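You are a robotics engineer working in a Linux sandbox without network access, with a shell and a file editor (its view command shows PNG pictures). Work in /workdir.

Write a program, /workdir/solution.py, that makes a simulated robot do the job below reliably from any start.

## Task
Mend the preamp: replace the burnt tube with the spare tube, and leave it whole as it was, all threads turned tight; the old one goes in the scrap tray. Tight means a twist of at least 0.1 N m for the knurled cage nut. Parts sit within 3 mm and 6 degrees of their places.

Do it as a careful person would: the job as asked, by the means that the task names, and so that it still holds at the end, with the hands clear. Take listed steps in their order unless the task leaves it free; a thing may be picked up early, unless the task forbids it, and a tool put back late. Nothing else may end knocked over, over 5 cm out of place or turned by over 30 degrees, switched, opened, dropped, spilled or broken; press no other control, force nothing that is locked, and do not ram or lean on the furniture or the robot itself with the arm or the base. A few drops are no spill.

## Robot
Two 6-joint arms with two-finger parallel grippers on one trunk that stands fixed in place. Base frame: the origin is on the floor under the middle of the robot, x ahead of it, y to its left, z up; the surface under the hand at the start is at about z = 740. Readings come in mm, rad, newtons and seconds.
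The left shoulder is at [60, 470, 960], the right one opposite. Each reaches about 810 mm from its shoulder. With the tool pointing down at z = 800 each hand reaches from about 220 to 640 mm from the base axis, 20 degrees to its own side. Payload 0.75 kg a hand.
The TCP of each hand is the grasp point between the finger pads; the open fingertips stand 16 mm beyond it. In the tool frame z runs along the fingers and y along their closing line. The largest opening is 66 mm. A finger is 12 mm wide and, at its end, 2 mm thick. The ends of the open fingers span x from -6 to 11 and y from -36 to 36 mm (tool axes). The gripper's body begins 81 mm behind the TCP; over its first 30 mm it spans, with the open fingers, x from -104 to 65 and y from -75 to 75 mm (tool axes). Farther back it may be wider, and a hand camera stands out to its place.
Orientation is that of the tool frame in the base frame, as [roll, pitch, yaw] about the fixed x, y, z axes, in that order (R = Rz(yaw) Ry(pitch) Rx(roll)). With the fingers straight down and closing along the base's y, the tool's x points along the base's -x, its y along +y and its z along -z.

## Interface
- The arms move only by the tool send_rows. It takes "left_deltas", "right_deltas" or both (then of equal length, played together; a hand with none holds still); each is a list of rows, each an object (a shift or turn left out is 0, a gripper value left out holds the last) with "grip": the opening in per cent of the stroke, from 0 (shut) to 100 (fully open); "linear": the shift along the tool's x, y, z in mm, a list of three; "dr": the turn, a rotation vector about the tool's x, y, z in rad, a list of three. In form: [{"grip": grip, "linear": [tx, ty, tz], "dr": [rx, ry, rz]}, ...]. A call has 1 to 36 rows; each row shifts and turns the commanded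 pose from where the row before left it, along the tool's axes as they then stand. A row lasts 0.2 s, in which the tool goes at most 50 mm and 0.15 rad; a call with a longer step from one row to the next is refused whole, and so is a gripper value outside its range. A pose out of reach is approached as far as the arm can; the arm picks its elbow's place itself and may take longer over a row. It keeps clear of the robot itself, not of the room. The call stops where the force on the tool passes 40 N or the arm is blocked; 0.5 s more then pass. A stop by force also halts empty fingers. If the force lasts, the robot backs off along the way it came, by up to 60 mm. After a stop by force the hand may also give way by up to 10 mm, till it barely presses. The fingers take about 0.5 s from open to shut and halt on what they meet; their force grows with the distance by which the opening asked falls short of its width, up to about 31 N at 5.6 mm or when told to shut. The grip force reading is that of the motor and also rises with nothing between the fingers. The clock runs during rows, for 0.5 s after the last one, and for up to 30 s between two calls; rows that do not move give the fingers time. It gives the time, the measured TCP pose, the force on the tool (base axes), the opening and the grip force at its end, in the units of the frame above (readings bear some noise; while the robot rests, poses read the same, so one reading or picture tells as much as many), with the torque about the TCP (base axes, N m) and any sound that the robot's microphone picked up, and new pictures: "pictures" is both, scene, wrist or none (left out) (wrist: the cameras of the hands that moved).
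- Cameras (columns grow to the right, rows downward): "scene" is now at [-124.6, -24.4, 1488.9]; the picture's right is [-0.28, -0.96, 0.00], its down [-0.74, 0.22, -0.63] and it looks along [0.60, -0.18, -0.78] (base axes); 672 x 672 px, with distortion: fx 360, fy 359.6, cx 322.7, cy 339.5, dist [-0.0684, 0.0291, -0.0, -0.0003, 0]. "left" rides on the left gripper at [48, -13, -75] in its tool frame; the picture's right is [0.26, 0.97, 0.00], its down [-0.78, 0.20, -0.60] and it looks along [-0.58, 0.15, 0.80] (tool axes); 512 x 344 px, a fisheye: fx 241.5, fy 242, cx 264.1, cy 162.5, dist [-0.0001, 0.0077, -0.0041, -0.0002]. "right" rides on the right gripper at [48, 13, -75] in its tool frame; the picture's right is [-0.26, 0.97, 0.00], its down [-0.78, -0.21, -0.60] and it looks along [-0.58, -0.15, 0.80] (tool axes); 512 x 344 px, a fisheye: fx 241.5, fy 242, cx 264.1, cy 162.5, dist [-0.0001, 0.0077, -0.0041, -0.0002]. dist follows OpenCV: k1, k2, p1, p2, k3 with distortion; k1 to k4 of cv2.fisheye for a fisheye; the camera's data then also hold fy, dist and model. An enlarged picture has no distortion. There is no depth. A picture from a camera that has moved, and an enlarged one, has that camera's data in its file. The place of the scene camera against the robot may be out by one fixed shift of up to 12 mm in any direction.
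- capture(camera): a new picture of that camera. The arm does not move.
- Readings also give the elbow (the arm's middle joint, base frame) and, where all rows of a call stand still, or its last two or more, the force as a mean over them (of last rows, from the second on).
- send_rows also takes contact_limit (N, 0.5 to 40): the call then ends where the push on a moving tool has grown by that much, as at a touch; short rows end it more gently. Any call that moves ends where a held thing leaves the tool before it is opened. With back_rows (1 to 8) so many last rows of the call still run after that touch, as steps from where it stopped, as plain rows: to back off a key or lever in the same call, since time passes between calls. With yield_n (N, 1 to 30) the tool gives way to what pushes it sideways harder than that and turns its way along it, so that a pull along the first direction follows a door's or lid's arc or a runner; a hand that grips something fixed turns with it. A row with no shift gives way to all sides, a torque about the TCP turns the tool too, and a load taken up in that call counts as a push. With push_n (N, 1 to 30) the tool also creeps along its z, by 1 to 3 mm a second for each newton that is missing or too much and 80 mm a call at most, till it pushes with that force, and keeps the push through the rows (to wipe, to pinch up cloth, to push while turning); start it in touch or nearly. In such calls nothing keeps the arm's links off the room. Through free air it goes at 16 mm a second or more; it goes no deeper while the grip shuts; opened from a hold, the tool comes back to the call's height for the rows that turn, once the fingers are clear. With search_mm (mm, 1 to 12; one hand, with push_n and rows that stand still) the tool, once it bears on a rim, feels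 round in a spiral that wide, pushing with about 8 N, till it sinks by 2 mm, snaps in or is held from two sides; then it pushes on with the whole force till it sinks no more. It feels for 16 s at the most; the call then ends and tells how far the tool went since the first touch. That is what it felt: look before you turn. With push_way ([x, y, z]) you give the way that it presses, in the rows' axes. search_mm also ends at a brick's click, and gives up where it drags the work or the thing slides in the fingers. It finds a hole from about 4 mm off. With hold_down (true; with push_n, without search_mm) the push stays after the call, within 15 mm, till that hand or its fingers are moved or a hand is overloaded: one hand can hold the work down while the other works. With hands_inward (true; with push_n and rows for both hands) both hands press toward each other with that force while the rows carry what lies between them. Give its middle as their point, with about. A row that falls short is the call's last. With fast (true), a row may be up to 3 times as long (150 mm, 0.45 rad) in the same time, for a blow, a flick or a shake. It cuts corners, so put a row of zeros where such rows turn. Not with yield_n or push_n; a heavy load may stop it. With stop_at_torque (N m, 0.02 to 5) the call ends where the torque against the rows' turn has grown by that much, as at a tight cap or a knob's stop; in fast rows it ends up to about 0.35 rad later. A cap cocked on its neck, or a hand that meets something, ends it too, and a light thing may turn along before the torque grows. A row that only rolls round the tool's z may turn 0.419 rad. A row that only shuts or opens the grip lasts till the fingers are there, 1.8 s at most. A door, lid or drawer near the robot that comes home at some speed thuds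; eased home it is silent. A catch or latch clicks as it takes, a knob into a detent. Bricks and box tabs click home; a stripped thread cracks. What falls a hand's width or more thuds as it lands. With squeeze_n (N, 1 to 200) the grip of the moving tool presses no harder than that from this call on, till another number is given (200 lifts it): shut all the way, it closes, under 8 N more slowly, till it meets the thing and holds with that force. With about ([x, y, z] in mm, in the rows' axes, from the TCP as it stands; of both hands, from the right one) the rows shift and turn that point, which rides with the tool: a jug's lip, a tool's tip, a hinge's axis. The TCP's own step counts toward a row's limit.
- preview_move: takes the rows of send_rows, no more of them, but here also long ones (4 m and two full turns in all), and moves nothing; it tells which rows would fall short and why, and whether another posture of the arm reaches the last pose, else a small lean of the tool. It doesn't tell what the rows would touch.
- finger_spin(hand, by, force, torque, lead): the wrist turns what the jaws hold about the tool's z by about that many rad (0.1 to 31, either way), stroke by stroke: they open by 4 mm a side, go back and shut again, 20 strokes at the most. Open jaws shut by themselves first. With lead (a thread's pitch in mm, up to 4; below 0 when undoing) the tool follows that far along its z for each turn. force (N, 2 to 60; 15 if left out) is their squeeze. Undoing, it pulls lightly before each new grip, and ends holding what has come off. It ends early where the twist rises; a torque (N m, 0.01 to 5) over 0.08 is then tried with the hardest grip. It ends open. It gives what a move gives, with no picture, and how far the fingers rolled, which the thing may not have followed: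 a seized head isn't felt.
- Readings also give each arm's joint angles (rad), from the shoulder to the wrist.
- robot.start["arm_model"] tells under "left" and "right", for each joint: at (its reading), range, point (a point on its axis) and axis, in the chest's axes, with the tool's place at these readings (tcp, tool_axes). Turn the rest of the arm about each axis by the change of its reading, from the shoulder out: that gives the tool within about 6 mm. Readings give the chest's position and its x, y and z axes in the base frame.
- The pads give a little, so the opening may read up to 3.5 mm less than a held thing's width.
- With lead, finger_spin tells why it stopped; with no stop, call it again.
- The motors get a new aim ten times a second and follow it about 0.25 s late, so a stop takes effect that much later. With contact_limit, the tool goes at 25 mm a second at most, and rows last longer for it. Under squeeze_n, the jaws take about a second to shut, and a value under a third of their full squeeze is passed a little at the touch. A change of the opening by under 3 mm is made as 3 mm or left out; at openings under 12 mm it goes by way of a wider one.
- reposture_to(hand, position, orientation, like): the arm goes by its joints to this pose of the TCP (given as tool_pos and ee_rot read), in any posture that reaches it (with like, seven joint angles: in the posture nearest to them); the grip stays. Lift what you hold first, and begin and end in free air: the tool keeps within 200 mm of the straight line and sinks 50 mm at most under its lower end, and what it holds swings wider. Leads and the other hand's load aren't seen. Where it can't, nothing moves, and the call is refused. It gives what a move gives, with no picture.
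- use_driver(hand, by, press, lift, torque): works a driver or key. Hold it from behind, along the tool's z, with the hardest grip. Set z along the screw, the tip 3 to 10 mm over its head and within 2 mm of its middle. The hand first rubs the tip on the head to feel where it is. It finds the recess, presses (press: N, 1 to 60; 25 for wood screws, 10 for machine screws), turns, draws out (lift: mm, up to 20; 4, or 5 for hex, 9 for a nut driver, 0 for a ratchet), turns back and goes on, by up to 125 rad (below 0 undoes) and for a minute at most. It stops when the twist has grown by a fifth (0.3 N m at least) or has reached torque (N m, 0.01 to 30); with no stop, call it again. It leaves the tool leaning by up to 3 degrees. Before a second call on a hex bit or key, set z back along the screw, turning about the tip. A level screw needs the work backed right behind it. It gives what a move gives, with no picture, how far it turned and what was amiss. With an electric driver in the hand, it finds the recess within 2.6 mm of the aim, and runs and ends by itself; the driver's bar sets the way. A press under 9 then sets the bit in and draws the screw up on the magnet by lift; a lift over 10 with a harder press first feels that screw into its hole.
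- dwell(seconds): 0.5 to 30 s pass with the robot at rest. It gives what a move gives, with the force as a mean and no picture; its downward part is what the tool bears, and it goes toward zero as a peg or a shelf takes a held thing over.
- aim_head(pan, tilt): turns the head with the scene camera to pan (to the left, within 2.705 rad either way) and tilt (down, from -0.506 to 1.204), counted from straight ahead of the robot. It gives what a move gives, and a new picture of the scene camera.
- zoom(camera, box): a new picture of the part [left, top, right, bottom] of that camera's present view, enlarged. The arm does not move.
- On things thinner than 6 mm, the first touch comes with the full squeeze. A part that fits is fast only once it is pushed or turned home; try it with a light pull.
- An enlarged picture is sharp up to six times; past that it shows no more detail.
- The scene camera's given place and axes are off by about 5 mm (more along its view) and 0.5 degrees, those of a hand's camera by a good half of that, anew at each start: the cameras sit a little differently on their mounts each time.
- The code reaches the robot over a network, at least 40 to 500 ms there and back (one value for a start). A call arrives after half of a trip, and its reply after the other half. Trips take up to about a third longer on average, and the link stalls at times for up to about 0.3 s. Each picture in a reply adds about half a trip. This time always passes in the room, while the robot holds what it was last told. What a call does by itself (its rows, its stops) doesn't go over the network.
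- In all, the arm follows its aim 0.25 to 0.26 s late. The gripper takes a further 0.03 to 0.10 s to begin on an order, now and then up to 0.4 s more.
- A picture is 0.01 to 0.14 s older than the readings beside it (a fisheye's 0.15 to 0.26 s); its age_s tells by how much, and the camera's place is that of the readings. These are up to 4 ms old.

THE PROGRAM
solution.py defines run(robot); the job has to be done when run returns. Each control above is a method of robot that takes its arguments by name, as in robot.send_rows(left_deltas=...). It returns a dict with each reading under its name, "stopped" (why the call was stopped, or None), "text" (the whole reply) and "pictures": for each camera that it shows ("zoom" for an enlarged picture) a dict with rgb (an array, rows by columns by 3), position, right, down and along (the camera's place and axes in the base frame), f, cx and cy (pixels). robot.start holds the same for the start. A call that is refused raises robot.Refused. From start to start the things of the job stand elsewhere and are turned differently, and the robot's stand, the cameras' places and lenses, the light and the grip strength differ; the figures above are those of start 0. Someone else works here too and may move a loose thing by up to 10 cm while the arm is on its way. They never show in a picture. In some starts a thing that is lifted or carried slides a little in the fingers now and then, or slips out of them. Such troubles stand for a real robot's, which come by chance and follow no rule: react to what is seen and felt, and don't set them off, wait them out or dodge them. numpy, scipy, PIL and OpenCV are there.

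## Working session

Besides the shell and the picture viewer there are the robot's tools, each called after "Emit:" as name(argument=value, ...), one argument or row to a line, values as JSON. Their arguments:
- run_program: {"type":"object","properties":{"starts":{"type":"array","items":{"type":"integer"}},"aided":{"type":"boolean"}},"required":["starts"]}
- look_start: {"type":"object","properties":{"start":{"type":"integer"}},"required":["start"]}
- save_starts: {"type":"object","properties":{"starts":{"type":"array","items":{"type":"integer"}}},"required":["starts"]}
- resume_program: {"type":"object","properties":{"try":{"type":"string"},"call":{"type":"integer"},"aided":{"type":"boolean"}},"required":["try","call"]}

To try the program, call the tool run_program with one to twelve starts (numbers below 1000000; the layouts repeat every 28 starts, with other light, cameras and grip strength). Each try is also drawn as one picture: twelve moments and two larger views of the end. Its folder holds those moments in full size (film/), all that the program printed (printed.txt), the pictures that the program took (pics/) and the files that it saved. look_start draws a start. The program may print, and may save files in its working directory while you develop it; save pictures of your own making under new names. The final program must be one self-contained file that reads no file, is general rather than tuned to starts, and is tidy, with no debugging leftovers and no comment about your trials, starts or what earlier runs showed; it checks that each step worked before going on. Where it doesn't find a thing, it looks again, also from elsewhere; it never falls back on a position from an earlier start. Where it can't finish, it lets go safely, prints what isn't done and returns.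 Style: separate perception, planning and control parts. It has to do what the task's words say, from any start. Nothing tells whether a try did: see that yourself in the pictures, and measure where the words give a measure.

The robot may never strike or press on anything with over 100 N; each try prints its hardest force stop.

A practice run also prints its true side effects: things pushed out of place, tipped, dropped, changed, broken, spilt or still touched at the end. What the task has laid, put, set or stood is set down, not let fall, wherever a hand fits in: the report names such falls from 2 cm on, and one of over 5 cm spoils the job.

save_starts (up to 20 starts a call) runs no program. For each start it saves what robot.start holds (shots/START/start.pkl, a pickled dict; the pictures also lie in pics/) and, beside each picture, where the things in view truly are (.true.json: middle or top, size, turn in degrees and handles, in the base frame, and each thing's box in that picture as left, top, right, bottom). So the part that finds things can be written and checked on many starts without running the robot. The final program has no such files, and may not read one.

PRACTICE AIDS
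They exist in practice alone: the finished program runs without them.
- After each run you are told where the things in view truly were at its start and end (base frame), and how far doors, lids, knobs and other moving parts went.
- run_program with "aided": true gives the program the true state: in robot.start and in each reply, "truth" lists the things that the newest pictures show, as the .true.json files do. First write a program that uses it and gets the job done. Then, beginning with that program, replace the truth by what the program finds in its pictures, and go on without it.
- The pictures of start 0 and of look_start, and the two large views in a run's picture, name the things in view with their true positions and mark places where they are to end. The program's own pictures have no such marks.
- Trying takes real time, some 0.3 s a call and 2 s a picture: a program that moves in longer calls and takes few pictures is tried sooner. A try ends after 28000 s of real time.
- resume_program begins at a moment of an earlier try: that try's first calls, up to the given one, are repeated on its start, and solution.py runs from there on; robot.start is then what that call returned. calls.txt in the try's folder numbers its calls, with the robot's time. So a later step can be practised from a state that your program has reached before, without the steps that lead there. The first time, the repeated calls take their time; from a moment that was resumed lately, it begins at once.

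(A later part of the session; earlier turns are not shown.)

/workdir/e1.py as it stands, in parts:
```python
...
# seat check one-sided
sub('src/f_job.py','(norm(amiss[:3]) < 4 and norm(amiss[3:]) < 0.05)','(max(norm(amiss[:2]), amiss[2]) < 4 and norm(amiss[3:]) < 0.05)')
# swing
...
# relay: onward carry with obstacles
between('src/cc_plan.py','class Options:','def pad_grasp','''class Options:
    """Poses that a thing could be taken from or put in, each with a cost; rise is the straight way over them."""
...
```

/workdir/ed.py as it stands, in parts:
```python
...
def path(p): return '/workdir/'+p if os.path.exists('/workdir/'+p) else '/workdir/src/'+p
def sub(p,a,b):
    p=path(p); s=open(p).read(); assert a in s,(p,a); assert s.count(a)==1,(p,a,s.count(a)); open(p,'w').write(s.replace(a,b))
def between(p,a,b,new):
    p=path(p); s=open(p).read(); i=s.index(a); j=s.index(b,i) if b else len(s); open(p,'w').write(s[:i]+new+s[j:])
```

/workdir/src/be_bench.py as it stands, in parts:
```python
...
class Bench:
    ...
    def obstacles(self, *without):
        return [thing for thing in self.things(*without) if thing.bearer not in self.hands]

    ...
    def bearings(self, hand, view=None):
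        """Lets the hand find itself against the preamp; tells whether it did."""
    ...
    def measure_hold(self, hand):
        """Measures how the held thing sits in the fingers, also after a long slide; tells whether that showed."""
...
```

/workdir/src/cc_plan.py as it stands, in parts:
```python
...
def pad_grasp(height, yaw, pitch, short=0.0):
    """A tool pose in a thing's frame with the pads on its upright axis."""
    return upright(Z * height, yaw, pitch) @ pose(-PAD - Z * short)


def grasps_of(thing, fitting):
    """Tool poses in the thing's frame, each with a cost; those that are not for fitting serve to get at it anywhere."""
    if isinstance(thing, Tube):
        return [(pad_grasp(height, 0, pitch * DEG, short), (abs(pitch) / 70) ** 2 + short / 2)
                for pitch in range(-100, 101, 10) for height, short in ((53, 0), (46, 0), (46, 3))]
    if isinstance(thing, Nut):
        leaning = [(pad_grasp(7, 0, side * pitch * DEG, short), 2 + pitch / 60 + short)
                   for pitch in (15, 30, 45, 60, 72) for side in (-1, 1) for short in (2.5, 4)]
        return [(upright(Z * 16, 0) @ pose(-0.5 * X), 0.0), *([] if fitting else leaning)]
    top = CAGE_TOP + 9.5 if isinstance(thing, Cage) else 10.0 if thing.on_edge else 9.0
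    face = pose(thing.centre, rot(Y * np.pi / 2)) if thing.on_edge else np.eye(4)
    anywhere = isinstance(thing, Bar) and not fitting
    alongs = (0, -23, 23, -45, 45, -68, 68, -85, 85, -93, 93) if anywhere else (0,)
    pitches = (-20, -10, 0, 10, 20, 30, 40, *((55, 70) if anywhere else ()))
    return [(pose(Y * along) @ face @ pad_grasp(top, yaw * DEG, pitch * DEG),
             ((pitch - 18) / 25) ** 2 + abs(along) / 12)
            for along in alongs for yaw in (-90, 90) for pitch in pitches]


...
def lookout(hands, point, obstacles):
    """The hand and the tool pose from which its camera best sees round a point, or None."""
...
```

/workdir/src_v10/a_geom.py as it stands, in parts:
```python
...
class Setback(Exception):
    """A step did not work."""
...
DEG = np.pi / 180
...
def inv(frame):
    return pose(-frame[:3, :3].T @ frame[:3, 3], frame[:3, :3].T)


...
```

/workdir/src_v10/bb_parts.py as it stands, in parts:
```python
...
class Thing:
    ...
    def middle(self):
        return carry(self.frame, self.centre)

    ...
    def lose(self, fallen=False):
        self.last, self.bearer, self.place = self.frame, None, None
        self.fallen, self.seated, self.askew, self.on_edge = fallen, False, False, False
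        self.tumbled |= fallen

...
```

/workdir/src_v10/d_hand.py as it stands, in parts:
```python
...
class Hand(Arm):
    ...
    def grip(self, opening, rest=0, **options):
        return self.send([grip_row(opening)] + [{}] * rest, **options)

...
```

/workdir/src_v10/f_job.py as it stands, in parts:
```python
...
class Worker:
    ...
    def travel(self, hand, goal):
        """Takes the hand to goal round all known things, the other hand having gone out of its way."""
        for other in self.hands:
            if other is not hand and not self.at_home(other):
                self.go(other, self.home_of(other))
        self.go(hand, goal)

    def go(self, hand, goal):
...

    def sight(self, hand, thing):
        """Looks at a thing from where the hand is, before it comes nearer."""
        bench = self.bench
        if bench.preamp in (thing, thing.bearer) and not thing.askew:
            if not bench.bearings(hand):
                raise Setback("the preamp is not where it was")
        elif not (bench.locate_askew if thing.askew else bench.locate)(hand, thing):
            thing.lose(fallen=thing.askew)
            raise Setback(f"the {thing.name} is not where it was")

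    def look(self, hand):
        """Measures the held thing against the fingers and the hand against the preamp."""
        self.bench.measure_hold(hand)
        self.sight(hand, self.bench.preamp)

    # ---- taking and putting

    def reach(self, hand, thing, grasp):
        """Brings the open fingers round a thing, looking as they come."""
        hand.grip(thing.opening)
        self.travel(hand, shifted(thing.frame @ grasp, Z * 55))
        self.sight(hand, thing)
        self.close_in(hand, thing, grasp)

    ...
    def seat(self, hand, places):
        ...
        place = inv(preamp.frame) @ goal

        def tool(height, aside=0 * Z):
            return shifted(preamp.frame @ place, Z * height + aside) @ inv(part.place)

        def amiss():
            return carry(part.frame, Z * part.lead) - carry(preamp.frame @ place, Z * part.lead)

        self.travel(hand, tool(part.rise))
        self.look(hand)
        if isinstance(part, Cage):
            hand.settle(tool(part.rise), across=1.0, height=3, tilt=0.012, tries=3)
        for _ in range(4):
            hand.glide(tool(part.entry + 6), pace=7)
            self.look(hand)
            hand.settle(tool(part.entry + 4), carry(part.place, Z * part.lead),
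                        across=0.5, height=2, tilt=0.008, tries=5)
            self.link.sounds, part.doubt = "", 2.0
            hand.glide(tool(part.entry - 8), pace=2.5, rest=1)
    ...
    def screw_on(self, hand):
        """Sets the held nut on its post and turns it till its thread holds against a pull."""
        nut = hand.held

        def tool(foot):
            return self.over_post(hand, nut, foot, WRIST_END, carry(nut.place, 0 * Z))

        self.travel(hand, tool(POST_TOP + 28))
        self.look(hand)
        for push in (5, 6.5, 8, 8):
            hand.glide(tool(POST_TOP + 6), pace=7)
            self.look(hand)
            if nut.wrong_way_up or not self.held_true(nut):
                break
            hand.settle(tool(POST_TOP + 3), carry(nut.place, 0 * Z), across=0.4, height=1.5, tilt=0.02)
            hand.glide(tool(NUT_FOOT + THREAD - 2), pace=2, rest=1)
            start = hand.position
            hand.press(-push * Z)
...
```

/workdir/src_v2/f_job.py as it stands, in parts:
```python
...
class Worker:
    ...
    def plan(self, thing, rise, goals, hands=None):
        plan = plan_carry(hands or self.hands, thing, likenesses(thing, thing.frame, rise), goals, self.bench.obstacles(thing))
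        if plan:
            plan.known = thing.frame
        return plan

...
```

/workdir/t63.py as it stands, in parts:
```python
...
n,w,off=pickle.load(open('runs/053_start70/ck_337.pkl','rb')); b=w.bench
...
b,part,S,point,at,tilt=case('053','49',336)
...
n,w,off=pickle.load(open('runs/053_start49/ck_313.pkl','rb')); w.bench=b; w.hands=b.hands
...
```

```bash
cd /workdir && python - <<'E'
from ed import *
sub('src/cc_plan.py','''        return [(pad_grasp(height, 0, pitch * DEG, short), (abs(pitch) / 70) ** 2 + short / 2)
                for pitch in range(-100, 101, 10) for height, short in ((53, 0), (46, 0), (46, 3))]
''','''        spots = ((53, 0), (46, 0), (46, 3), *(((34, 3), (21, 3)) if thing.askew and not fitting else ()))
        return [(pad_grasp(height, 0, pitch * DEG, short), (abs(pitch) / 70) ** 2 + short / 2 + (height < 40))
                for pitch in range(-120 if thing.askew else -100, 121 if thing.askew else 101, 10)
                for height, short in spots]
''')
between('src/f_job.py','''    def sight(self, hand, thing):''','''    # ---- taking and putting''','''    def glance(self, hand):
        """Takes the hand's bearings from high over the preamp and brings it back; tells whether that worked."""
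        bench = self.bench
        back, station = inv(bench.preamp.frame) @ hand.frame, lookout([hand], bench.preamp.middle, bench.obstacles())
        if station is None:
            return False
        self.travel(*station)
        if not bench.bearings(hand):
            return False
        self.travel(hand, bench.preamp.frame @ back)
        return True

    def sight(self, hand, thing, clear=False):
        """Looks at a thing before the hand comes nearer; a hand that is still clear may also look from elsewhere."""
        bench = self.bench
        if bench.preamp in (thing, thing.bearer) and not thing.askew:
            if not (bench.bearings(hand) or clear and self.glance(hand)):
                raise Setback("the preamp is not where it was")
        elif not (bench.locate_askew if thing.askew else bench.locate)(hand, thing):
            thing.lose(fallen=thing.askew)
            raise Setback(f"the {thing.name} is not where it was")

    def look(self, hand, clear=False):
        """Measures the held thing against the fingers and the hand against the preamp."""
        self.bench.measure_hold(hand)
        self.sight(hand, self.bench.preamp, clear)

''')
sub('src/f_job.py','''Z * 55))
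        self.sight(hand, thing)
''','''Z * 55))
        self.sight(hand, thing, clear=True)
''')
sub('src/f_job.py','''        self.travel(hand, tool(part.rise))
        self.look(hand)
''','''        self.travel(hand, tool(part.rise))
        self.look(hand, clear=True)
''')
sub('src/f_job.py','''POST_TOP + 28))
        self.look(hand)
''','''POST_TOP + 28))
        self.look(hand, clear=True)
''')
E
cat ed.py; grep -n "def sight" -B3 -A22 src/f_job.py | tail -12; python t63.py | head -4
cat > inject2.py <<'E'
from devrun import *
def injecting(robot):
    """Drops the bar and the burnt tube over the preamp; makes some first looks fail."""
    rng=np.random.default_rng(int(abs(robot.start['left_tool_pos'][0])*1000+abs(robot.start['right_tool_pos'][1])*77)); done=set()
    take=Worker.take
    def take2(w,thing,plan):
        key=(thing.name,thing.bearer is None); z0=thing.middle[2]; new=key not in done; done.add(key)
        chance={'burnt tube':1.0,'clamp bar':0.5}.get(thing.name,0)*(not key[1])
        if not (new and rng.random()<chance): return take(w,thing,plan)
        h=rng.uniform(14,40) if isinstance(thing,Tube) else rng.uniform(30,48)
        rise=thing.rise; thing.rise=h
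        try: take(w,thing,plan)
        finally: thing.rise=rise
        hand=plan.hand; hand.held=None; thing.lose(fallen=True); hand.grip(thing.width+rng.uniform(4,7),rest=3); hand.grip(0)
        print('INJECTED',thing.name,round(h)); raise Setback(f'the {thing.name} has been dropped on purpose')
    Worker.take=take2
    sight=Worker.sight
    def sight2(w,hand,thing,clear=False):
        b=w.bench
        if clear and b.preamp in (thing,thing.bearer) and not thing.askew and rng.random()<(0.6 if isinstance(hand.held,Tube) else 0.2):
            print('INJECTED glance',hand.held and hand.held.name); ok=w.glance(hand); print('GLANCE',ok)
            if ok: return
        return sight(w,hand,thing,clear)
    Worker.sight=sight2
E
cat > solution.py <<'E'
import sys; sys.path.insert(0,'/workdir')
from devrun import go
from inject2 import injecting
def run(robot):
    injecting(robot); go(robot)
E
```

```text
import os
def path(p): return '/workdir/'+p if os.path.exists('/workdir/'+p) else '/workdir/src/'+p
def sub(p,a,b):
    p=path(p); s=open(p).read(); assert a in s,(p,a); assert s.count(a)==1,(p,a,s.count(a)); open(p,'w').write(s.replace(a,b))
def between(p,a,b,new):
    p=path(p); s=open(p).read(); i=s.index(a); j=s.index(b,i) if b else len(s); open(p,'w').write(s[:i]+new+s[j:])
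167-        """Measures the held thing against the fingers and the hand against the preamp."""
168-        self.bench.measure_hold(hand)
169-        self.sight(hand, self.bench.preamp, clear)
170-
171-    # ---- taking and putting
172-
173-    def reach(self, hand, thing, grasp):
174-        """Brings the open fingers round a thing, looking as they come."""
175-        hand.grip(thing.opening)
176-        self.travel(hand, shifted(thing.frame @ grasp, Z * 55))
177-        self.sight(hand, thing, clear=True)
178-        self.close_in(hand, thing, grasp)
clamp bar l 18.6 grasp [16. 99.  5.]: [503. 207. 817.] lean 41 camup e1.1 r0.7 -> [330. 591. 765.] lean 47 camup e1.7 r0.2 0.45482611656188965
True [ 1.23 -0.48  0.11] True
NONE
NONE
```

Emit:
run_program(
  starts=[336,338,340,343,347,348,349,350,352,354,356,360],
  aided=true,
)

```text
start 336: the program ran to its end; ended at 763 s after 401 calls; force stops 0; side effects: none; picture: runs/055_start336/film.png
truly, at the start (base frame, mm): clamp bar middle [357.0, -40.0, 868.0], turned -90.0 degrees; tube cage middle [357.0, -40.0, 841.0], turned -90.0 degrees; left tube middle [357.0, 7.0, 830.0], turned -90.0 degrees; spare tube middle [206.0, 57.0, 754.0], turned 8.0 degrees; right tube middle [357.0, -87.0, 830.0], turned -90.0 degrees; knurled cage nut middle [357.0, 48.0, 881.0], turned -90.0 degrees; knurled cage nut middle [357.0, -128.0, 881.0], turned -90.0 degrees; burnt tube middle [357.0, -40.0, 830.0], turned -90.0 degrees; scrap tray top [463.0, -255.0, 744.0], turned -96.0 degrees; scrap tray middle [463.0, -255.0, 753.0], turned -96.0 degrees; tube preamp middle [395.0, -40.0, 811.0], turned -90.0 degrees; tube stand middle [429.0, 227.0, 749.0], turned -117.0 degrees
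truly, at the end (base frame, mm): clamp bar middle [561.0, 367.0, 744.0], turned 60.0 degrees; tube cage middle [410.0, 457.0, 790.0], turned 180.0 degrees; left tube middle [357.0, 7.0, 830.0], turned -90.0 degrees; spare tube middle [206.0, 57.0, 754.0], turned 8.0 degrees; right tube middle [356.0, -87.0, 830.0], turned -90.0 degrees; knurled cage nut middle [321.0, 164.0, 746.0], turned 132.0 degrees; knurled cage nut middle [316.0, -225.0, 746.0], turned 81.0 degrees; burnt tube middle [400.0, -9.0, 804.0], turned -6.0 degrees; scrap tray top [463.0, -255.0, 744.0], turned -96.0 degrees; purple t-shirt middle [392.0, 634.0, 766.0], its own corners (two of the hem, then the upper outer ends) [[410.0, 626.0, 741.0], [376.0, 685.0, 741.0], [354.0, 721.0, 745.0], [458.0, 561.0, 741.0]], the middle of its top edge [392.0, 749.0, 741.0], 24% lying open
lay the burnt tube in the scrap tray: the burnt tube has been drop
lay the burnt tube in the scrap tray: no hand can carry the burnt 
lay the burnt tube in the scrap tray: no hand can carry the burnt 
lay the burnt tube in the scrap tray: no hand can carry the burnt 
lay the burnt tube in the scrap tray: no hand can carry the burnt 
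lay the burnt tube in the scrap tray: no hand can carry the burnt 
LEFT 6

start 338: the program ran to its end; ended at 1532 s after 1041 calls; force stops 1, the hardest at 40 N; side effects: none; picture: runs/055_start338/film.png
truly, at the start (base frame, mm): clamp bar middle [457.0, 60.0, 868.0], turned -90.0 degrees; tube cage middle [457.0, 60.0, 841.0], turned -90.0 degrees; left tube middle [457.0, 107.0, 830.0], turned -90.0 degrees; spare tube middle [440.0, 367.0, 754.0], turned 161.0 degrees; right tube middle [457.0, 13.0, 830.0], turned -90.0 degrees; knurled cage nut middle [457.0, 148.0, 881.0], turned -90.0 degrees; knurled cage nut middle [457.0, -28.0, 881.0], turned -90.0 degrees; burnt tube middle [457.0, 60.0, 830.0], turned -90.0 degrees; scrap tray top [490.0, -152.0, 744.0], turned -123.0 degrees; tube stand middle [424.0, 236.0, 749.0], turned -60.0 degrees; tube preamp middle [495.0, 60.0, 811.0], turned -90.0 degrees; scrap tray middle [490.0, -152.0, 753.0], turned -123.0 degrees
truly, at the end (base frame, mm): clamp bar middle [457.0, 61.0, 868.0], turned -91.0 degrees; tube cage middle [457.0, 62.0, 841.0], turned -91.0 degrees; left tube middle [457.0, 108.0, 830.0], turned -91.0 degrees; spare tube middle [457.0, 61.0, 830.0], turned 158.0 degrees; right tube middle [456.0, 14.0, 830.0], turned -91.0 degrees; knurled cage nut middle [458.0, 149.0, 881.0], turned 90.0 degrees; knurled cage nut middle [456.0, -27.0, 881.0], turned 164.0 degrees; burnt tube middle [489.0, -150.0, 758.0], turned 167.0 degrees; scrap tray top [490.0, -152.0, 744.0], turned -123.0 degrees; purple t-shirt middle [492.0, 734.0, 766.0], its own corners (two of the hem, then the upper outer ends) [[510.0, 727.0, 741.0], [475.0, 785.0, 741.0], [454.0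, 821.0, 745.0], [558.0, 661.0, 741.0]], the middle of its top edge [491.0, 849.0, 741.0], 24% lying open
lay the burnt tube in the scrap tray: the burnt tube has been drop
fit the spare tube: the spare tube does not sit in its place.
screw the left nut tight: the thread of the left nut does not take
screw the right nut tight: the thread of the right nut does not ta
LEFT 0

start 340: the program ran to its end; ended at 1434 s after 819 calls; force stops 0; side effects: none; picture: runs/055_start340/film.png
truly, at the start (base frame, mm): clamp bar middle [407.0, 60.0, 868.0], turned -90.0 degrees; tube cage middle [407.0, 60.0, 841.0], turned -90.0 degrees; left tube middle [407.0, 107.0, 830.0], turned -90.0 degrees; spare tube middle [543.0, 279.0, 754.0], turned 82.0 degrees; right tube middle [407.0, 13.0, 830.0], turned -90.0 degrees; knurled cage nut middle [407.0, 148.0, 881.0], turned -90.0 degrees; knurled cage nut middle [407.0, -28.0, 881.0], turned -90.0 degrees; burnt tube middle [407.0, 60.0, 830.0], turned -90.0 degrees; scrap tray top [383.0, -178.0, 744.0], turned -68.0 degrees; scrap tray middle [383.0, -178.0, 753.0], turned -68.0 degrees; tube stand middle [309.0, 214.0, 749.0], turned -88.0 degrees; tube preamp middle [445.0, 60.0, 811.0], turned -90.0 degrees
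truly, at the end (base frame, mm): clamp bar middle [406.0, 61.0, 868.0], turned -91.0 degrees; tube cage middle [407.0, 60.0, 841.0], turned -91.0 degrees; left tube middle [407.0, 107.0, 830.0], turned -91.0 degrees; spare tube middle [406.0, 60.0, 830.0], turned 151.0 degrees; right tube middle [406.0, 13.0, 830.0], turned -91.0 degrees; knurled cage nut middle [407.0, 148.0, 881.0], turned 84.0 degrees; knurled cage nut middle [406.0, -28.0, 881.0], turned -30.0 degrees; burnt tube middle [382.0, -180.0, 758.0], turned -152.0 degrees; scrap tray top [383.0, -178.0, 744.0], turned -68.0 degrees; purple t-shirt middle [442.0, 734.0, 766.0], its own corners (two of the hem, then the upper outer ends) [[460.0, 726.0, 741.0], [426.0, 785.0, 741.0], [404.0, 821.0, 745.0], [508.0, 661.0, 741.0]], the middle of its top edge [442.0, 849.0, 741.0], 24% lying open
take the clamp bar off: the clamp bar has been dropped on purpose.
lay the burnt tube in the scrap tray: the burnt tube has been drop
LEFT 0

start 343: the program ran to its end; ended at 1555 s after 1036 calls; force stops 0; side effects: none; picture: runs/055_start343/film.png
truly, at the start (base frame, mm): clamp bar middle [407.0, 10.0, 868.0], turned -90.0 degrees; tube cage middle [407.0, 10.0, 841.0], turned -90.0 degrees; left tube middle [407.0, 57.0, 830.0], turned -90.0 degrees; spare tube middle [325.0, 94.0, 754.0], turned 169.0 degrees; right tube middle [407.0, -37.0, 830.0], turned -90.0 degrees; knurled cage nut middle [407.0, 98.0, 881.0], turned -90.0 degrees; knurled cage nut middle [407.0, -78.0, 881.0], turned -90.0 degrees; burnt tube middle [407.0, 10.0, 830.0], turned -90.0 degrees; scrap tray top [412.0, -220.0, 744.0], turned -93.0 degrees; tube preamp middle [445.0, 10.0, 811.0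], turned -90.0 degrees; scrap tray middle [412.0, -220.0, 753.0], turned -93.0 degrees; tube stand middle [348.0, 245.0, 749.0], turned -67.0 degrees; preamp leaflet middle [693.0, 41.0, 873.0], turned -100.0 degrees
truly, at the end (base frame, mm): clamp bar middle [454.0, -3.0, 868.0], turned -68.0 degrees; tube cage middle [455.0, -3.0, 841.0], turned -68.0 degrees; left tube middle [437.0, 40.0, 830.0], turned -68.0 degrees; spare tube middle [455.0, -3.0, 830.0], turned 174.0 degrees; right tube middle [473.0, -47.0, 830.0], turned -68.0 degrees; knurled cage nut middle [422.0, 78.0, 881.0], turned -37.0 degrees; knurled cage nut middle [488.0, -85.0, 881.0], turned -29.0 degrees; burnt tube middle [423.0, -222.0, 758.0], turned -167.0 degrees; scrap tray top [412.0, -220.0, 744.0], turned -93.0 degrees; purple t-shirt middle [442.0, 684.0, 766.0], its own corners (two of the hem, then the upper outer ends) [[460.0, 676.0, 741.0], [426.0, 735.0, 741.0], [404.0, 771.0, 745.0], [508.0, 611.0, 741.0]], the middle of its top edge [442.0, 799.0, 741.0], 24% lying open
take the clamp bar off: the clamp bar has been dropped on purpose.
lay the burnt tube in the scrap tray: the burnt tube has been drop
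fit the clamp bar: the clamp bar is not where it was.
screw the right nut tight: the right nut has jammed on its thread.
screw the right nut tight: the right nut is not between the finger
screw the right nut tight: the right nut is not between the finger
LEFT 1

start 347: the program ran to its end; ended at 1399 s after 845 calls; force stops 0; side effects: none; picture: runs/055_start347/film.png
truly, at the start (base frame, mm): clamp bar middle [357.0, 10.0, 868.0], turned -90.0 degrees; tube cage middle [357.0, 10.0, 841.0], turned -90.0 degrees; left tube middle [357.0, 57.0, 830.0], turned -90.0 degrees; spare tube middle [252.0, 81.0, 754.0], turned 55.0 degrees; right tube middle [357.0, -37.0, 830.0], turned -90.0 degrees; knurled cage nut middle [357.0, 98.0, 881.0], turned -90.0 degrees; knurled cage nut middle [357.0, -78.0, 881.0], turned -90.0 degrees; burnt tube middle [357.0, 10.0, 830.0], turned -90.0 degrees; scrap tray top [432.0, -233.0, 744.0], turned -92.0 degrees; scrap tray middle [432.0, -233.0, 753.0], turned -92.0 degrees; tube preamp middle [395.0, 10.0, 811.0], turned -90.0 degrees; tube stand middle [412.0, 209.0, 749.0], turned -89.0 degrees; preamp leaflet middle [660.0, 22.0, 873.0], turned -105.0 degrees
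truly, at the end (base frame, mm): clamp bar middle [356.0, 11.0, 868.0], turned -90.0 degrees; tube cage middle [357.0, 10.0, 841.0], turned -91.0 degrees; left tube middle [357.0, 57.0, 830.0], turned -90.0 degrees; spare tube middle [357.0, 10.0, 830.0], turned 153.0 degrees; right tube middle [357.0, -37.0, 830.0], turned -90.0 degrees; knurled cage nut middle [357.0, 98.0, 881.0], turned 73.0 degrees; knurled cage nut middle [356.0, -78.0, 881.0], turned -114.0 degrees; burnt tube middle [434.0, -230.0, 758.0], turned 177.0 degrees; scrap tray top [433.0, -233.0, 744.0], turned -92.0 degrees; purple t-shirt middle [392.0, 684.0, 766.0], its own corners (two of the hem, then the upper outer ends) [[410.0, 676.0, 741.0], [376.0, 735.0, 741.0], [354.0, 771.0, 745.0], [458.0, 611.0, 741.0]], the middle of its top edge [392.0, 799.0, 741.0], 24% lying open
take the clamp bar off: the clamp bar has been dropped on purpose.
lay the burnt tube in the scrap tray: the burnt tube has been drop
fit the cage: the cage has slipped out of the fingers.
LEFT 0

start 348: the program ran to its end; ended at 908 s after 503 calls; force stops 0; side effects: none; picture: runs/055_start348/film.png
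truly, at the start (base frame, mm): clamp bar middle [457.0, 160.0, 868.0], turned -90.0 degrees; tube cage middle [457.0, 160.0, 841.0], turned -90.0 degrees; left tube middle [457.0, 207.0, 830.0], turned -90.0 degrees; spare tube middle [316.0, 297.0, 754.0], turned -110.0 degrees; right tube middle [457.0, 113.0, 830.0], turned -90.0 degrees; knurled cage nut middle [457.0, 248.0, 881.0], turned -90.0 degrees; knurled cage nut middle [457.0, 72.0, 881.0], turned -90.0 degrees; burnt tube middle [457.0, 160.0, 830.0], turned -90.0 degrees; scrap tray top [460.0, -67.0, 744.0], turned -92.0 degrees; tube stand middle [424.0, 347.0, 749.0], turned -111.0 degrees; scrap tray middle [460.0, -67.0, 753.0], turned -92.0 degrees; tube preamp middle [495.0, 160.0, 811.0], turned -90.0 degrees; preamp leaflet middle [709.0, 185.0, 873.0], turned -97.0 degrees
truly, at the end (base frame, mm): clamp bar middle [320.0, -46.0, 744.0], turned -90.0 degrees; tube cage middle [470.0, 606.0, 790.0], turned 180.0 degrees; left tube middle [457.0, 208.0, 830.0], turned -90.0 degrees; spare tube middle [316.0, 297.0, 754.0], turned -110.0 degrees; right tube middle [456.0, 114.0, 830.0], turned -90.0 degrees; knurled cage nut middle [530.0, 399.0, 746.0], turned -117.0 degrees; knurled cage nut middle [321.0, 133.0, 746.0], turned -171.0 degrees; burnt tube middle [506.0, 156.0, 804.0], turned -142.0 degrees; scrap tray top [460.0, -67.0, 744.0], turned -92.0 degrees; tube stand middle [424.0, 347.0, 749.0], turned -111.0 degrees
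take the clamp bar off: the clamp bar has been dropped on purpose.
take the clamp bar off: the clamp bar is not between the fingers.
take the clamp bar off: something is in the way of the clamp bar.
lay the burnt tube in the scrap tray: the burnt tube has been drop
lay the burnt tube in the scrap tray: no hand can carry the burnt 
lay the burnt tube in the scrap tray: no hand can carry the burnt 
LEFT 6

start 349: the program ran to its end; ended at 786 s after 419 calls; force stops 0; side effects: pa burnt was dropped, not set down; picture: runs/055_start349/film.png
truly, at the start (base frame, mm): clamp bar middle [457.0, 110.0, 868.0], turned -90.0 degrees; tube cage middle [457.0, 110.0, 841.0], turned -90.0 degrees; left tube middle [457.0, 157.0, 830.0], turned -90.0 degrees; spare tube middle [420.0, 335.0, 754.0], turned 129.0 degrees; right tube middle [457.0, 63.0, 830.0], turned -90.0 degrees; knurled cage nut middle [457.0, 198.0, 881.0], turned -90.0 degrees; knurled cage nut middle [457.0, 22.0, 881.0], turned -90.0 degrees; burnt tube middle [457.0, 110.0, 830.0], turned -90.0 degrees; scrap tray top [417.0, -140.0, 744.0], turned -62.0 degrees; tube stand middle [302.0, 199.0, 749.0], turned -91.0 degrees; tube preamp middle [495.0, 110.0, 811.0], turned -90.0 degrees; scrap tray middle [417.0, -140.0, 753.0], turned -62.0 degrees
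truly, at the end (base frame, mm): clamp bar middle [623.0, 459.0, 744.0], turned 60.0 degrees; tube cage middle [473.0, 605.0, 790.0], turned -180.0 degrees; left tube middle [457.0, 158.0, 830.0], turned -90.0 degrees; spare tube middle [420.0, 335.0, 754.0], turned 129.0 degrees; right tube middle [456.0, 64.0, 830.0], turned -90.0 degrees; knurled cage nut middle [532.0, 459.0, 746.0], turned -111.0 degrees; knurled cage nut middle [325.0, 73.0, 746.0], turned 103.0 degrees; burnt tube middle [506.0, 102.0, 804.0], turned -142.0 degrees; scrap tray top [417.0, -140.0, 744.0], turned -62.0 degrees
take the clamp bar off: the clamp bar has been dropped on purpose.
lay the burnt tube in the scrap tray: the burnt tube has been drop
lay the burnt tube in the scrap tray: no hand can carry the burnt 
lay the burnt tube in the scrap tray: no hand can carry the burnt 
lay the burnt tube in the scrap tray: no hand can carry the burnt 
lay the burnt tube in the scrap tray: no hand can carry the burnt 
LEFT 6

start 350: the program ran to its end; ended at 684 s after 427 calls; force stops 0; side effects: none; picture: runs/055_start350/film.png
truly, at the start (base frame, mm): clamp bar middle [457.0, 110.0, 868.0], turned -90.0 degrees; tube cage middle [457.0, 110.0, 841.0], turned -90.0 degrees; left tube middle [457.0, 157.0, 830.0], turned -90.0 degrees; spare tube middle [420.0, 289.0, 754.0], turned 111.0 degrees; right tube middle [457.0, 63.0, 830.0], turned -90.0 degrees; knurled cage nut middle [457.0, 198.0, 881.0], turned -90.0 degrees; knurled cage nut middle [457.0, 22.0, 881.0], turned -90.0 degrees; burnt tube middle [457.0, 110.0, 830.0], turned -90.0 degrees; scrap tray top [416.0, -148.0, 744.0], turned -93.0 degrees; tube stand middle [311.0, 237.0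, 749.0], turned -96.0 degrees; tube preamp middle [495.0, 110.0, 811.0], turned -90.0 degrees; scrap tray middle [416.0, -148.0, 753.0], turned -93.0 degrees
truly, at the end (base frame, mm): clamp bar middle [495.0, 434.0, 744.0], turned 150.0 degrees; tube cage middle [495.0, 578.0, 790.0], turned 180.0 degrees; left tube middle [459.0, 157.0, 830.0], turned -91.0 degrees; spare tube middle [420.0, 289.0, 754.0], turned 111.0 degrees; right tube middle [458.0, 63.0, 830.0], turned -91.0 degrees; knurled cage nut middle [313.0, 19.0, 746.0], turned -172.0 degrees; knurled cage nut middle [319.0, 106.0, 746.0], turned -132.0 degrees; burnt tube middle [506.0, 87.0, 804.0], turned -168.0 degrees; scrap tray top [416.0, -148.0, 744.0], turned -93.0 degrees
lay the burnt tube in the scrap tray: the burnt tube has been drop
lay the burnt tube in the scrap tray: the burnt tube is not betwee
lay the burnt tube in the scrap tray: the burnt tube is not betwee
lay the burnt tube in the scrap tray: no hand can carry the burnt 
lay the burnt tube in the scrap tray: no hand can carry the burnt 
lay the burnt tube in the scrap tray: no hand can carry the burnt 
LEFT 6

start 352: the program ran to its end; ended at 1173 s after 752 calls; force stops 1, the hardest at 40 N; side effects: none; picture: runs/055_start352/film.png
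truly, at the start (base frame, mm): clamp bar middle [457.0, 110.0, 868.0], turned -90.0 degrees; tube cage middle [457.0, 110.0, 841.0], turned -90.0 degrees; left tube middle [457.0, 157.0, 830.0], turned -90.0 degrees; spare tube middle [300.0, 55.0, 754.0], turned -72.0 degrees; right tube middle [457.0, 63.0, 830.0], turned -90.0 degrees; knurled cage nut middle [457.0, 198.0, 881.0], turned -90.0 degrees; knurled cage nut middle [457.0, 22.0, 881.0], turned -90.0 degrees; burnt tube middle [457.0, 110.0, 830.0], turned -90.0 degrees; scrap tray top [407.0, -138.0, 744.0], turned -94.0 degrees; scrap tray middle [407.0, -138.0, 753.0], turned -94.0 degrees; tube stand middle [448.0, 320.0, 749.0], turned -97.0 degrees; tube preamp middle [495.0, 110.0, 811.0], turned -90.0 degrees
truly, at the end (base frame, mm): clamp bar middle [455.0, 110.0, 868.0], turned -91.0 degrees; tube cage middle [455.0, 110.0, 841.0], turned -91.0 degrees; left tube middle [456.0, 158.0, 830.0], turned -91.0 degrees; spare tube middle [455.0, 111.0, 830.0], turned 154.0 degrees; right tube middle [455.0, 64.0, 830.0], turned -91.0 degrees; knurled cage nut middle [456.0, 199.0, 881.0], turned -10.0 degrees; knurled cage nut middle [454.0, 23.0, 881.0], turned -49.0 degrees; burnt tube middle [400.0, -138.0, 758.0], turned 10.0 degrees; scrap tray top [405.0, -136.0, 744.0], turned -93.0 degrees
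take the clamp bar off: the clamp bar has been dropped on purpose.
lay the burnt tube in the scrap tray: the burnt tube has been drop
LEFT 0

start 354: the program ran to its end; ended at 1495 s after 811 calls; force stops 0; side effects: none; picture: runs/055_start354/film.png
truly, at the start (base frame, mm): clamp bar middle [407.0, 10.0, 868.0], turned -90.0 degrees; tube cage middle [407.0, 10.0, 841.0], turned -90.0 degrees; left tube middle [407.0, 57.0, 830.0], turned -90.0 degrees; spare tube middle [290.0, 90.0, 754.0], turned 25.0 degrees; right tube middle [407.0, -37.0, 830.0], turned -90.0 degrees; knurled cage nut middle [407.0, 98.0, 881.0], turned -90.0 degrees; knurled cage nut middle [407.0, -78.0, 881.0], turned -90.0 degrees; burnt tube middle [407.0, 10.0, 830.0], turned -90.0 degrees; scrap tray top [443.0, -256.0, 744.0], turned -115.0 degrees; tube stand middle [378.0, 208.0, 749.0], turned -77.0 degrees; tube preamp middle [445.0, 10.0, 811.0], turned -90.0 degrees; scrap tray middle [443.0, -256.0, 753.0], turned -115.0 degrees; preamp leaflet middle [702.0, -19.0, 873.0], turned -74.0 degrees
truly, at the end (base frame, mm): clamp bar middle [406.0, 11.0, 868.0], turned -90.0 degrees; tube cage middle [406.0, 9.0, 841.0], turned -90.0 degrees; left tube middle [406.0, 57.0, 830.0], turned -90.0 degrees; spare tube middle [406.0, 10.0, 830.0], turned 145.0 degrees; right tube middle [406.0, -37.0, 830.0], turned -90.0 degrees; knurled cage nut middle [406.0, 98.0, 881.0], turned -71.0 degrees; knurled cage nut middle [406.0, -78.0, 881.0], turned 35.0 degrees; burnt tube middle [438.0, -248.0, 758.0], turned 173.0 degrees; scrap tray top [443.0, -256.0, 744.0], turned -115.0 degrees; purple t-shirt middle [442.0, 684.0, 766.0], its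 own corners (two of the hem, then the upper outer ends) [[460.0, 676.0, 741.0], [426.0, 735.0, 741.0], [404.0, 771.0, 745.0], [508.0, 611.0, 741.0]], the middle of its top edge [442.0, 799.0, 741.0], 24% lying open
take the clamp bar off: the clamp bar has been dropped on purpose.
lay the burnt tube in the scrap tray: the burnt tube has been drop
LEFT 0

start 356: the program ran to its end; ended at 636 s after 354 calls; force stops 0; side effects: none; picture: runs/055_start356/film.png
truly, at the start (base frame, mm): clamp bar middle [407.0, 60.0, 868.0], turned -90.0 degrees; tube cage middle [407.0, 60.0, 841.0], turned -90.0 degrees; left tube middle [407.0, 107.0, 830.0], turned -90.0 degrees; spare tube middle [464.0, 242.0, 754.0], turned -26.0 degrees; right tube middle [407.0, 13.0, 830.0], turned -90.0 degrees; knurled cage nut middle [407.0, 148.0, 881.0], turned -90.0 degrees; knurled cage nut middle [407.0, -28.0, 881.0], turned -90.0 degrees; burnt tube middle [407.0, 60.0, 830.0], turned -90.0 degrees; scrap tray top [372.0, -146.0, 744.0], turned -98.0 degrees; tube preamp middle [445.0, 60.0, 811.0], turned -90.0 degrees; tube stand middle [291.0, 193.0, 749.0], turned -66.0 degrees; scrap tray middle [372.0, -146.0, 753.0], turned -98.0 degrees; preamp leaflet middle [699.0, -12.0, 873.0], turned -105.0 degrees
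truly, at the end (base frame, mm): clamp bar middle [386.0, 377.0, 744.0], turned -120.0 degrees; tube cage middle [475.0, 554.0, 790.0], turned 180.0 degrees; left tube middle [407.0, 107.0, 830.0], turned -90.0 degrees; spare tube middle [464.0, 242.0, 754.0], turned -26.0 degrees; right tube middle [407.0, 13.0, 830.0], turned -90.0 degrees; knurled cage nut middle [503.0, 407.0, 746.0], turned -124.0 degrees; knurled cage nut middle [505.0, -217.0, 746.0], turned -159.0 degrees; burnt tube middle [447.0, 85.0, 804.0], turned -4.0 degrees; scrap tray top [372.0, -146.0, 744.0], turned -98.0 degrees; purple t-shirt middle [442.0, 734.0, 766.0], its own corners (two of the hem, then the upper outer ends) [[460.0, 726.0, 741.0], [426.0, 785.0, 741.0], [404.0, 821.0, 745.0], [508.0, 661.0, 741.0]], the middle of its top edge [442.0, 849.0, 741.0], 24% lying open
lay the burnt tube in the scrap tray: the burnt tube has been drop
lay the burnt tube in the scrap tray: no hand can carry the burnt 
lay the burnt tube in the scrap tray: no hand can carry the burnt 
lay the burnt tube in the scrap tray: no hand can carry the burnt 
lay the burnt tube in the scrap tray: no hand can carry the burnt 
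lay the burnt tube in the scrap tray: no hand can carry the burnt 
LEFT 6

start 360: the program ran to its end; ended at 1176 s after 807 calls; force stops 0; side effects: none; picture: runs/055_start360/film.png
truly, at the start (base frame, mm): clamp bar middle [407.0, -40.0, 868.0], turned -90.0 degrees; tube cage middle [407.0, -40.0, 841.0], turned -90.0 degrees; left tube middle [407.0, 7.0, 830.0], turned -90.0 degrees; spare tube middle [314.0, 225.0, 754.0], turned -60.0 degrees; right tube middle [407.0, -87.0, 830.0], turned -90.0 degrees; knurled cage nut middle [407.0, 48.0, 881.0], turned -90.0 degrees; knurled cage nut middle [407.0, -128.0, 881.0], turned -90.0 degrees; burnt tube middle [407.0, -40.0, 830.0], turned -90.0 degrees; scrap tray top [398.0, -252.0, 744.0], turned -59.0 degrees; tube stand middle [288.0, 74.0, 749.0], turned -88.0 degrees; tube preamp middle [445.0, -40.0, 811.0], turned -90.0 degrees; scrap tray middle [398.0, -252.0, 753.0], turned -59.0 degrees
truly, at the end (base frame, mm): clamp bar middle [406.0, -39.0, 868.0], turned -90.0 degrees; tube cage middle [406.0, -39.0, 841.0], turned -90.0 degrees; left tube middle [406.0, 8.0, 830.0], turned -90.0 degrees; spare tube middle [406.0, -39.0, 830.0], turned 161.0 degrees; right tube middle [406.0, -86.0, 830.0], turned -90.0 degrees; knurled cage nut middle [406.0, 49.0, 881.0], turned -56.0 degrees; knurled cage nut middle [406.0, -127.0, 881.0], turned -41.0 degrees; burnt tube middle [394.0, -255.0, 758.0], turned -146.0 degrees; scrap tray top [398.0, -252.0, 744.0], turned -59.0 degrees; purple t-shirt middle [442.0, 634.0, 766.0], its own corners (two of the hem, then the upper outer ends) [[460.0, 626.0, 741.0], [426.0, 685.0, 741.0], [404.0, 721.0, 745.0],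 [508.0, 561.0, 741.0]], the middle of its top edge [441.0, 749.0, 741.0], 24% lying open
take the clamp bar off: the clamp bar has been dropped on purpose.
lay the burnt tube in the scrap tray: the burnt tube has been drop
fit the clamp bar: the clamp bar has slipped out of the fingers.
LEFT 0
```

```bash
cd /workdir; grep -n "Setback\|=====\|INJECT\|GLANCE\|find_preamp T" runs/055_start343/log.txt | tail -52 | sed 's/  */ /g; s/ offset.*//' | cut -c1-130
```

```text
742:Setback while trying to screw the right nut tight: the right nut has jammed on its thread.
743:===== recover
747: #820 t1219 find_preamp True [408.15 14.37 740. ] yaw -0.37
748:===== fasten right nut
760:Setback while trying to screw the right nut tight: the right nut is not between the fingers.
761:===== recover
765: #838 t1246 find_preamp True [411.75 14.26 740. ] yaw 1.03
766:===== fasten right nut
778:Setback while trying to screw the right nut tight: the right nut is not between the fingers.
779:===== recover
783: #856 t1274 find_preamp True [413.03 13.25 740. ] yaw 1.74
784:===== fasten right nut
796:Setback while trying to screw the right nut tight: the right nut is not between the fingers.
797:===== recover
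801: #872 t1299 find_preamp True [417.74 12.48 740. ] yaw 3.79
802:===== fasten right nut
805:INJECTED glance None
809:GLANCE True
818:Setback while trying to screw the right nut tight: the right nut is not between the fingers.
819:===== recover
823: #890 t1328 find_preamp True [423.43 11.92 740. ] yaw 6.21
824:===== fasten right nut
827:INJECTED glance None
831:GLANCE True
840:Setback while trying to screw the right nut tight: the right nut is not between the fingers.
841:===== recover
845: #908 t1358 find_preamp True [431.75 9.88 740. ] yaw 9.98
846:===== fasten right nut
858:Setback while trying to screw the right nut tight: the right nut is not between the fingers.
859:===== recover
863: #928 t1387 find_preamp True [435.01 8.75 740. ] yaw 11.49
864:===== fasten right nut
876:Setback while trying to screw the right nut tight: the right nut is not between the fingers.
877:===== recover
881: #945 t1413 find_preamp True [438.92 8.11 740. ] yaw 13.13
882:===== fasten right nut
894:Setback while trying to screw the right nut tight: the right nut is not between the fingers.
895:===== recover
899: #970 t1448 find_preamp True [440.81 6.61 740. ] yaw 14.26
900:===== fasten right nut
915:Setback while trying to screw the right nut tight: the right nut is not between the fingers.
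916:===== recover
920: #992 t1480 find_preamp True [445. 4.4 740. ] yaw 16.39
921:===== fasten right nut
933:Setback while trying to screw the right nut tight: the right nut is not between the fingers.
934:===== recover
938: #1012 t1510 find_preamp True [451.59 3.08 740. ] yaw 19.14
939:===== fasten right nut
942:INJECTED glance None
946:GLANCE True
955:Setback while trying to screw the right nut tight: the right nut is not between the fingers.
956:===== leave
```

```bash
cd /workdir && sed -n 690,796p runs/055_start343/log.txt | grep -v "CHECKPOINT\|find_preamp" | sed 's/  */ /g' | cut -c1-170
```

```text
 #752 t1135 wind -0.10 T 0.023 open 18.7 sq 30.2 pos [407.68 -72.86 890.67]
 #753 t1136 wind -0.30 T 0.037 open 18.7 sq 30.7 pos [407.82 -72.99 890.65]
 #754 t1137 wind -0.50 T 0.032 open 18.7 sq 31.3 pos [407.81 -72.97 890.69]
 #755 t1139 wind -0.70 T 0.015 open 18.7 sq 30.6 pos [407.82 -73.06 890.67]
 #756 t1140 wind -0.90 T 0.023 open 18.7 sq 31.3 pos [407.77 -73.21 890.55]
 #757 t1141 wind -1.10 T 0.041 open 18.7 sq 30.4 pos [407.8 -73.31 890.56]
 #758 t1142 wind -1.30 T 0.042 open 18.7 sq 31.3 pos [407.86 -73.3 890.57]
 #759 t1144 wind -1.50 T 0.067 open 18.7 sq 31.0 pos [408.03 -73.32 890.77]
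 #760 t1145 wind -1.70 T 0.065 open 18.7 sq 30.7 pos [407.91 -73.56 890.82]
 #761 t1146 wind -1.89 T 0.256 open 18.7 sq 31.0 pos [407.75 -73.26 890.74]
 #762 t1147 wind -2.10 T 0.066 open 18.4 sq 30.7 pos [407.86 -73.51 890.95]
 #763 t1149 wind -2.28 T 0.330 open 18.4 sq 31.1 pos [407.68 -73.01 890.98]
 #764 t1150 wind -2.48 T 0.288 open 18.7 sq 31.2 pos [407.39 -71.64 890.9 ]
 #766 t1152 glide True miss [ 0.3 0.7 -1.8] [ 0. -0. -0.1] F [-1.9 -2.4 -7.7]
 #767 t1154 roll 1.20 -> -1.29 open 28.4 T -0.03 pos [407.22 -71.8 919.98]
 #768 t1155 glide True miss [ 1. -0.2 0.7] [ 0.2 -0.2 -0.1] F [-13.7 -12.5 -2.4]
 fit#770 register n=312 s=0.74 [ 0.2 -0.2 0.8] [ 0.2 -0. 0.2]
 #771 t1158 glide True miss [-0. 0.4 1.1] [ 0.2 -0.2 -0.2] F [1.5 2.2 4.3]
 #771 t1158 settle [-0. 0.4 1.1] [ 0.2 -0.2 -0.2]
 #771 t1158 settle [0. 0.4 1.1] [ 0.2 -0.2 -0.5]
 #772 t1160 clasp open 18.7 sq 31.0 [right nut: est-true [0.7 1. 0. ] tilt 0.0/0 yaw -0.0/-45.0 true [406.0, -78.0, 881.0]]
 #773 t1161 wind -1.41 T 0.138 open 18.7 sq 31.1 pos [409.15 -73.85 890.36]
 #774 t1162 wind -1.56 T 0.095 open 18.4 sq 30.9 pos [408.75 -73.98 890.38]
 #775 t1163 wind -1.72 T 0.114 open 18.4 sq 31.2 pos [408.59 -74.06 890.33]
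 #776 t1164 wind -1.86 T 0.119 open 18.4 sq 30.9 pos [408.32 -74.23 890.5 ]
 #777 t1166 wind -2.01 T 0.149 open 18.4 sq 31.0 pos [408.33 -74.14 890.48]
 #779 t1168 glide True miss [ 1. 1.1 -1. ] [-0.3 0.3 0.1] F [-2.6 -2.5 -7.5]
 #780 t1172 roll 4.82 -> 2.79 open 29.2 T 0.02 pos [407.06 -74.95 920.16]
 #781 t1172 glide True miss [ 0.2 -0.1 1.4] [ 0. 0. -0.1] F [-14.2 -15.4 -1.4]
 fit#783 register n=378 s=0.78 [-0.1 0.3 -0. ] [-0. -0. -0.3]
 #784 t1176 glide True miss [-0.2 -1.8 0.1] [ 0.3 0.1 -0.1] F [3.8 3.5 6.1]
 #787 t1179 settle [-0.8 -0.3 0.1] [0.6 0.2 0.1]
 #789 t1181 settle [-0.4 -0.7 -0.2] [ 0.4 0.2 -0.3]
 #790 t1182 clasp open 18.7 sq 30.9 [right nut: est-true [0.1 1.2 0. ] tilt 0.0/0 yaw -0.4/-64.0 true [406.0, -78.0, 881.0]]
 #791 t1183 wind 2.61 T 0.076 open 18.7 sq 31.8 pos [407.6 -73.17 892. ]
 #792 t1184 wind 2.41 T 0.247 open 18.0 sq 31.1 pos [407.54 -73.15 891.99]
 #793 t1186 wind 2.22 T 0.303 open 18.7 sq 31.1 pos [408.36 -73.15 892.07]
 #795 t1188 glide True miss [ 1.2 0.6 -1.1] [ 0.1 -0.2 0.1] F [-1.1 -2.8 -8.3]
 #796 t1189 roll 0.59 -> 2.79 open 28.4 T 0.00 pos [406.94 -74.18 920.88]
 #797 t1190 glide True miss [-0.6 -0.4 -1.5] [-0.2 0.1 0.1] F [16.2 19.8 0.9]
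 fit#799 register n=398 s=0.79 [0.1 0.1 0.1] [ 0. -0. 0.1]
 #800 t1194 glide True miss [0.4 0.3 1.6] [-0.1 0.1 0.1] F [5.1 4. 6.5]
 #802 t1196 settle [0.2 0.4 1.7] [-0.1 0.2 0.1]
 #807 t1201 settle [-0.2 -0.2 0.6] [-0.7 0.2 -0.4]
 #808 t1202 clasp open 18.7 sq 31.3 [right nut: est-true [0.2 1.3 0. ] tilt 0.0/0 yaw -0.3/-64.0 true [406.0, -78.0, 881.0]]
 #809 t1203 wind 2.67 T 0.141 open 18.7 sq 30.7 pos [407.67 -73.37 891.13]
 #810 t1204 wind 2.51 T 0.039 open 18.4 sq 30.9 pos [407.51 -73.39 891.26]
 #811 t1206 wind 2.38 T 0.292 open 18.4 sq 31.2 pos [407.33 -73.37 891.19]
 #813 t1209 glide True miss [0.4 1. 1.9] [ 0.3 -0.2 0.3] F [-2.1 -2.6 -9.3]
 fit#815 register n=410 s=0.69 [0.1 0.1 0. ] [0. 0.1 0.2]
 fit#815 measure_seat n=50 s=0.93 [ 0.4 -0.8 2.5] [-0. -0.2 0. ]
 #815 t1210 measure_seat [ 0.4 -0.8 2.5] [-0. -0.2 0. ] [right nut: est-true [0.6 1.3 0. ] tilt 0.0/0 yaw -0.1/-64.0 true [406.0, -78.0, 881.0]]
Setback while trying to screw the right nut tight: the right nut has jammed on its thread.
===== recover
 #816 t1217 go right [ 250. -550. 1080.] miss [ 0.2 -2.4 -3.6] [0.4 0.6 0.1] q [-0.43 -0.49 1.96 0.06 1.68 -0.42]
===== fasten right nut
 #822 t1225 go right [407. -74. 950.] miss [ 1.4 -0.3 3. ] [-0.2 -0.5 0. ] q [0.82 0.62 1.02 0.07 1.51 2.8 ]
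 fit#824 register n=344 s=0.74 [ 0.3 0.7 -0. ] [-0.1 0. 0.1]
 #825 t1228 glide True miss [ 0.8 -0.4 0.9] [-0. -0.3 -0.3] F [3.9 3.9 5.7]
 fit#827 register n=313 s=0.71 [-0. 0. -0.] [-0. 0. -0.]
 #828 t1231 glide True miss [ 0. -0.5 1.2] [ 0.1 -0.2 0.2] F [4.7 4. 5.8]
 #829 t1232 settle [ 0.8 0.1 -0.8] [ 0.2 -0.2 -0.1]
 #830 t1233 settle [ 0.3 0.5 -1.3] [ 0.3 -0. 0.2]
 #831 t1235 clasp open 18.7 sq 30.5 [right nut: est-true [0.7 1.2 6. ] tilt 0.0/0 yaw -0.3/-64.0 true [406.0, -78.0, 881.0]]
 #832 send_rows: stopped in row 8 (right hand): the held thing left the tool; the commanded pose is now the measured one []
 #832 t1237 roll 5.60 -> -0.12 open 0.0 T -0.01 pos [400.35 -76.03 896.31]
Setback while trying to screw the right nut tight: the right nut is not between the fingers.
===== recover
 #834 t1244 go right [ 250. -550. 1080.] miss [ 2.7 -0.2 -0.9] [-0.4 1.7 0. ] q [-0.46 -0.5 1.98 0.08 1.66 -0.45]
===== fasten right nut
 #840 t1253 go right [413. -74. 950.] miss [-1.1 1.1 -0.5] [-0.4 0.2 -0.2] q [0.81 0.63 0.99 0.06 1.52 2.79]
 fit#842 register n=342 s=0.74 [ 0.3 0.6 -0.1] [-0.1 0. 0.1]
 #843 t1256 glide True miss [-1.6 -0.9 -0.7] [-0.4 0.1 0.4] F [4.6 4.4 6.6]
 fit#845 register n=317 s=0.71 [-0.2 0.4 0.1] [-0. 0. 0.]
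 #846 t1259 glide True miss [0.4 0.3 1.8] [ 0.2 -0.4 0.1] F [-6.9 -8.1 1.3]
 #848 t1261 settle [-0. -0.7 -1.2] [ 0. -0. 0.]
 #848 t1261 settle [ 0. -0.7 -1.2] [ 0. -0. -0.]
 #849 t1262 clasp open 18.7 sq 31.1 [right nut: est-true [0.4 1. 6. ] tilt 0.0/0 yaw 1.1/-63.0 true [412.0, -78.0, 881.0]]
 #850 send_rows: stopped in row 8 (right hand): the held thing left the tool; the commanded pose is now the measured one []
 #850 t1265 roll 5.60 -> -0.43 open 0.0 T 0.02 pos [402.52 -68.69 896.26]
Setback while trying to screw the right nut tight: the right nut is not between the fingers.
===== recover
 #852 t1271 go right [ 250. -550. 1080.] miss [ 5.1 -1.3 -2.7] [0.3 0.9 0. ] q [-0.44 -0.5 1.98 0.06 1.68 -0.43]
===== fasten right nut
 #858 t1280 go right [415. -75. 950.] miss [-1.9 -2.7 3. ] [-0.2 -0.1 0.2] q [0.81 0.65 0.96 0.07 1.54 2.8 ]
 fit#860 register n=326 s=0.77 [0.2 0.6 0.1] [-0.1 0. 0.1]
 #861 t1283 glide True miss [-2.1 1.7 -0.9] [0.1 0.1 0. ] F [15.1 15.7 2.7]
 fit#863 register n=316 s=0.72 [-0. 0.2 0.1] [-0. 0. -0.]
 #864 t1286 glide True miss [0.5 0.3 0.7] [-0.1 -0.2 0.3] F [6. 4.3 6.1]
 #864 t1286 settle [0.5 0.3 0.7] [-0.1 -0.2 0.3]
 #864 t1286 settle [0.5 0.3 0.7] [-0.1 -0.2 0.2]
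 #865 t1287 clasp open 18.7 sq 30.9 [right nut: est-true [0.7 1. 6. ] tilt 0.0/0 yaw 1.8/-62.0 true [414.0, -79.0, 881.0]]
 #866 send_rows: stopped in row 9 (right hand): the held thing left the tool; the commanded pose is now the measured one []
 #866 t1290 roll 5.60 -> 0.01 open 0.0 T -0.01 pos [410.13 -80.21 894.7 ]
Setback while trying to screw the right nut tight: the right nut is not between the fingers.
```

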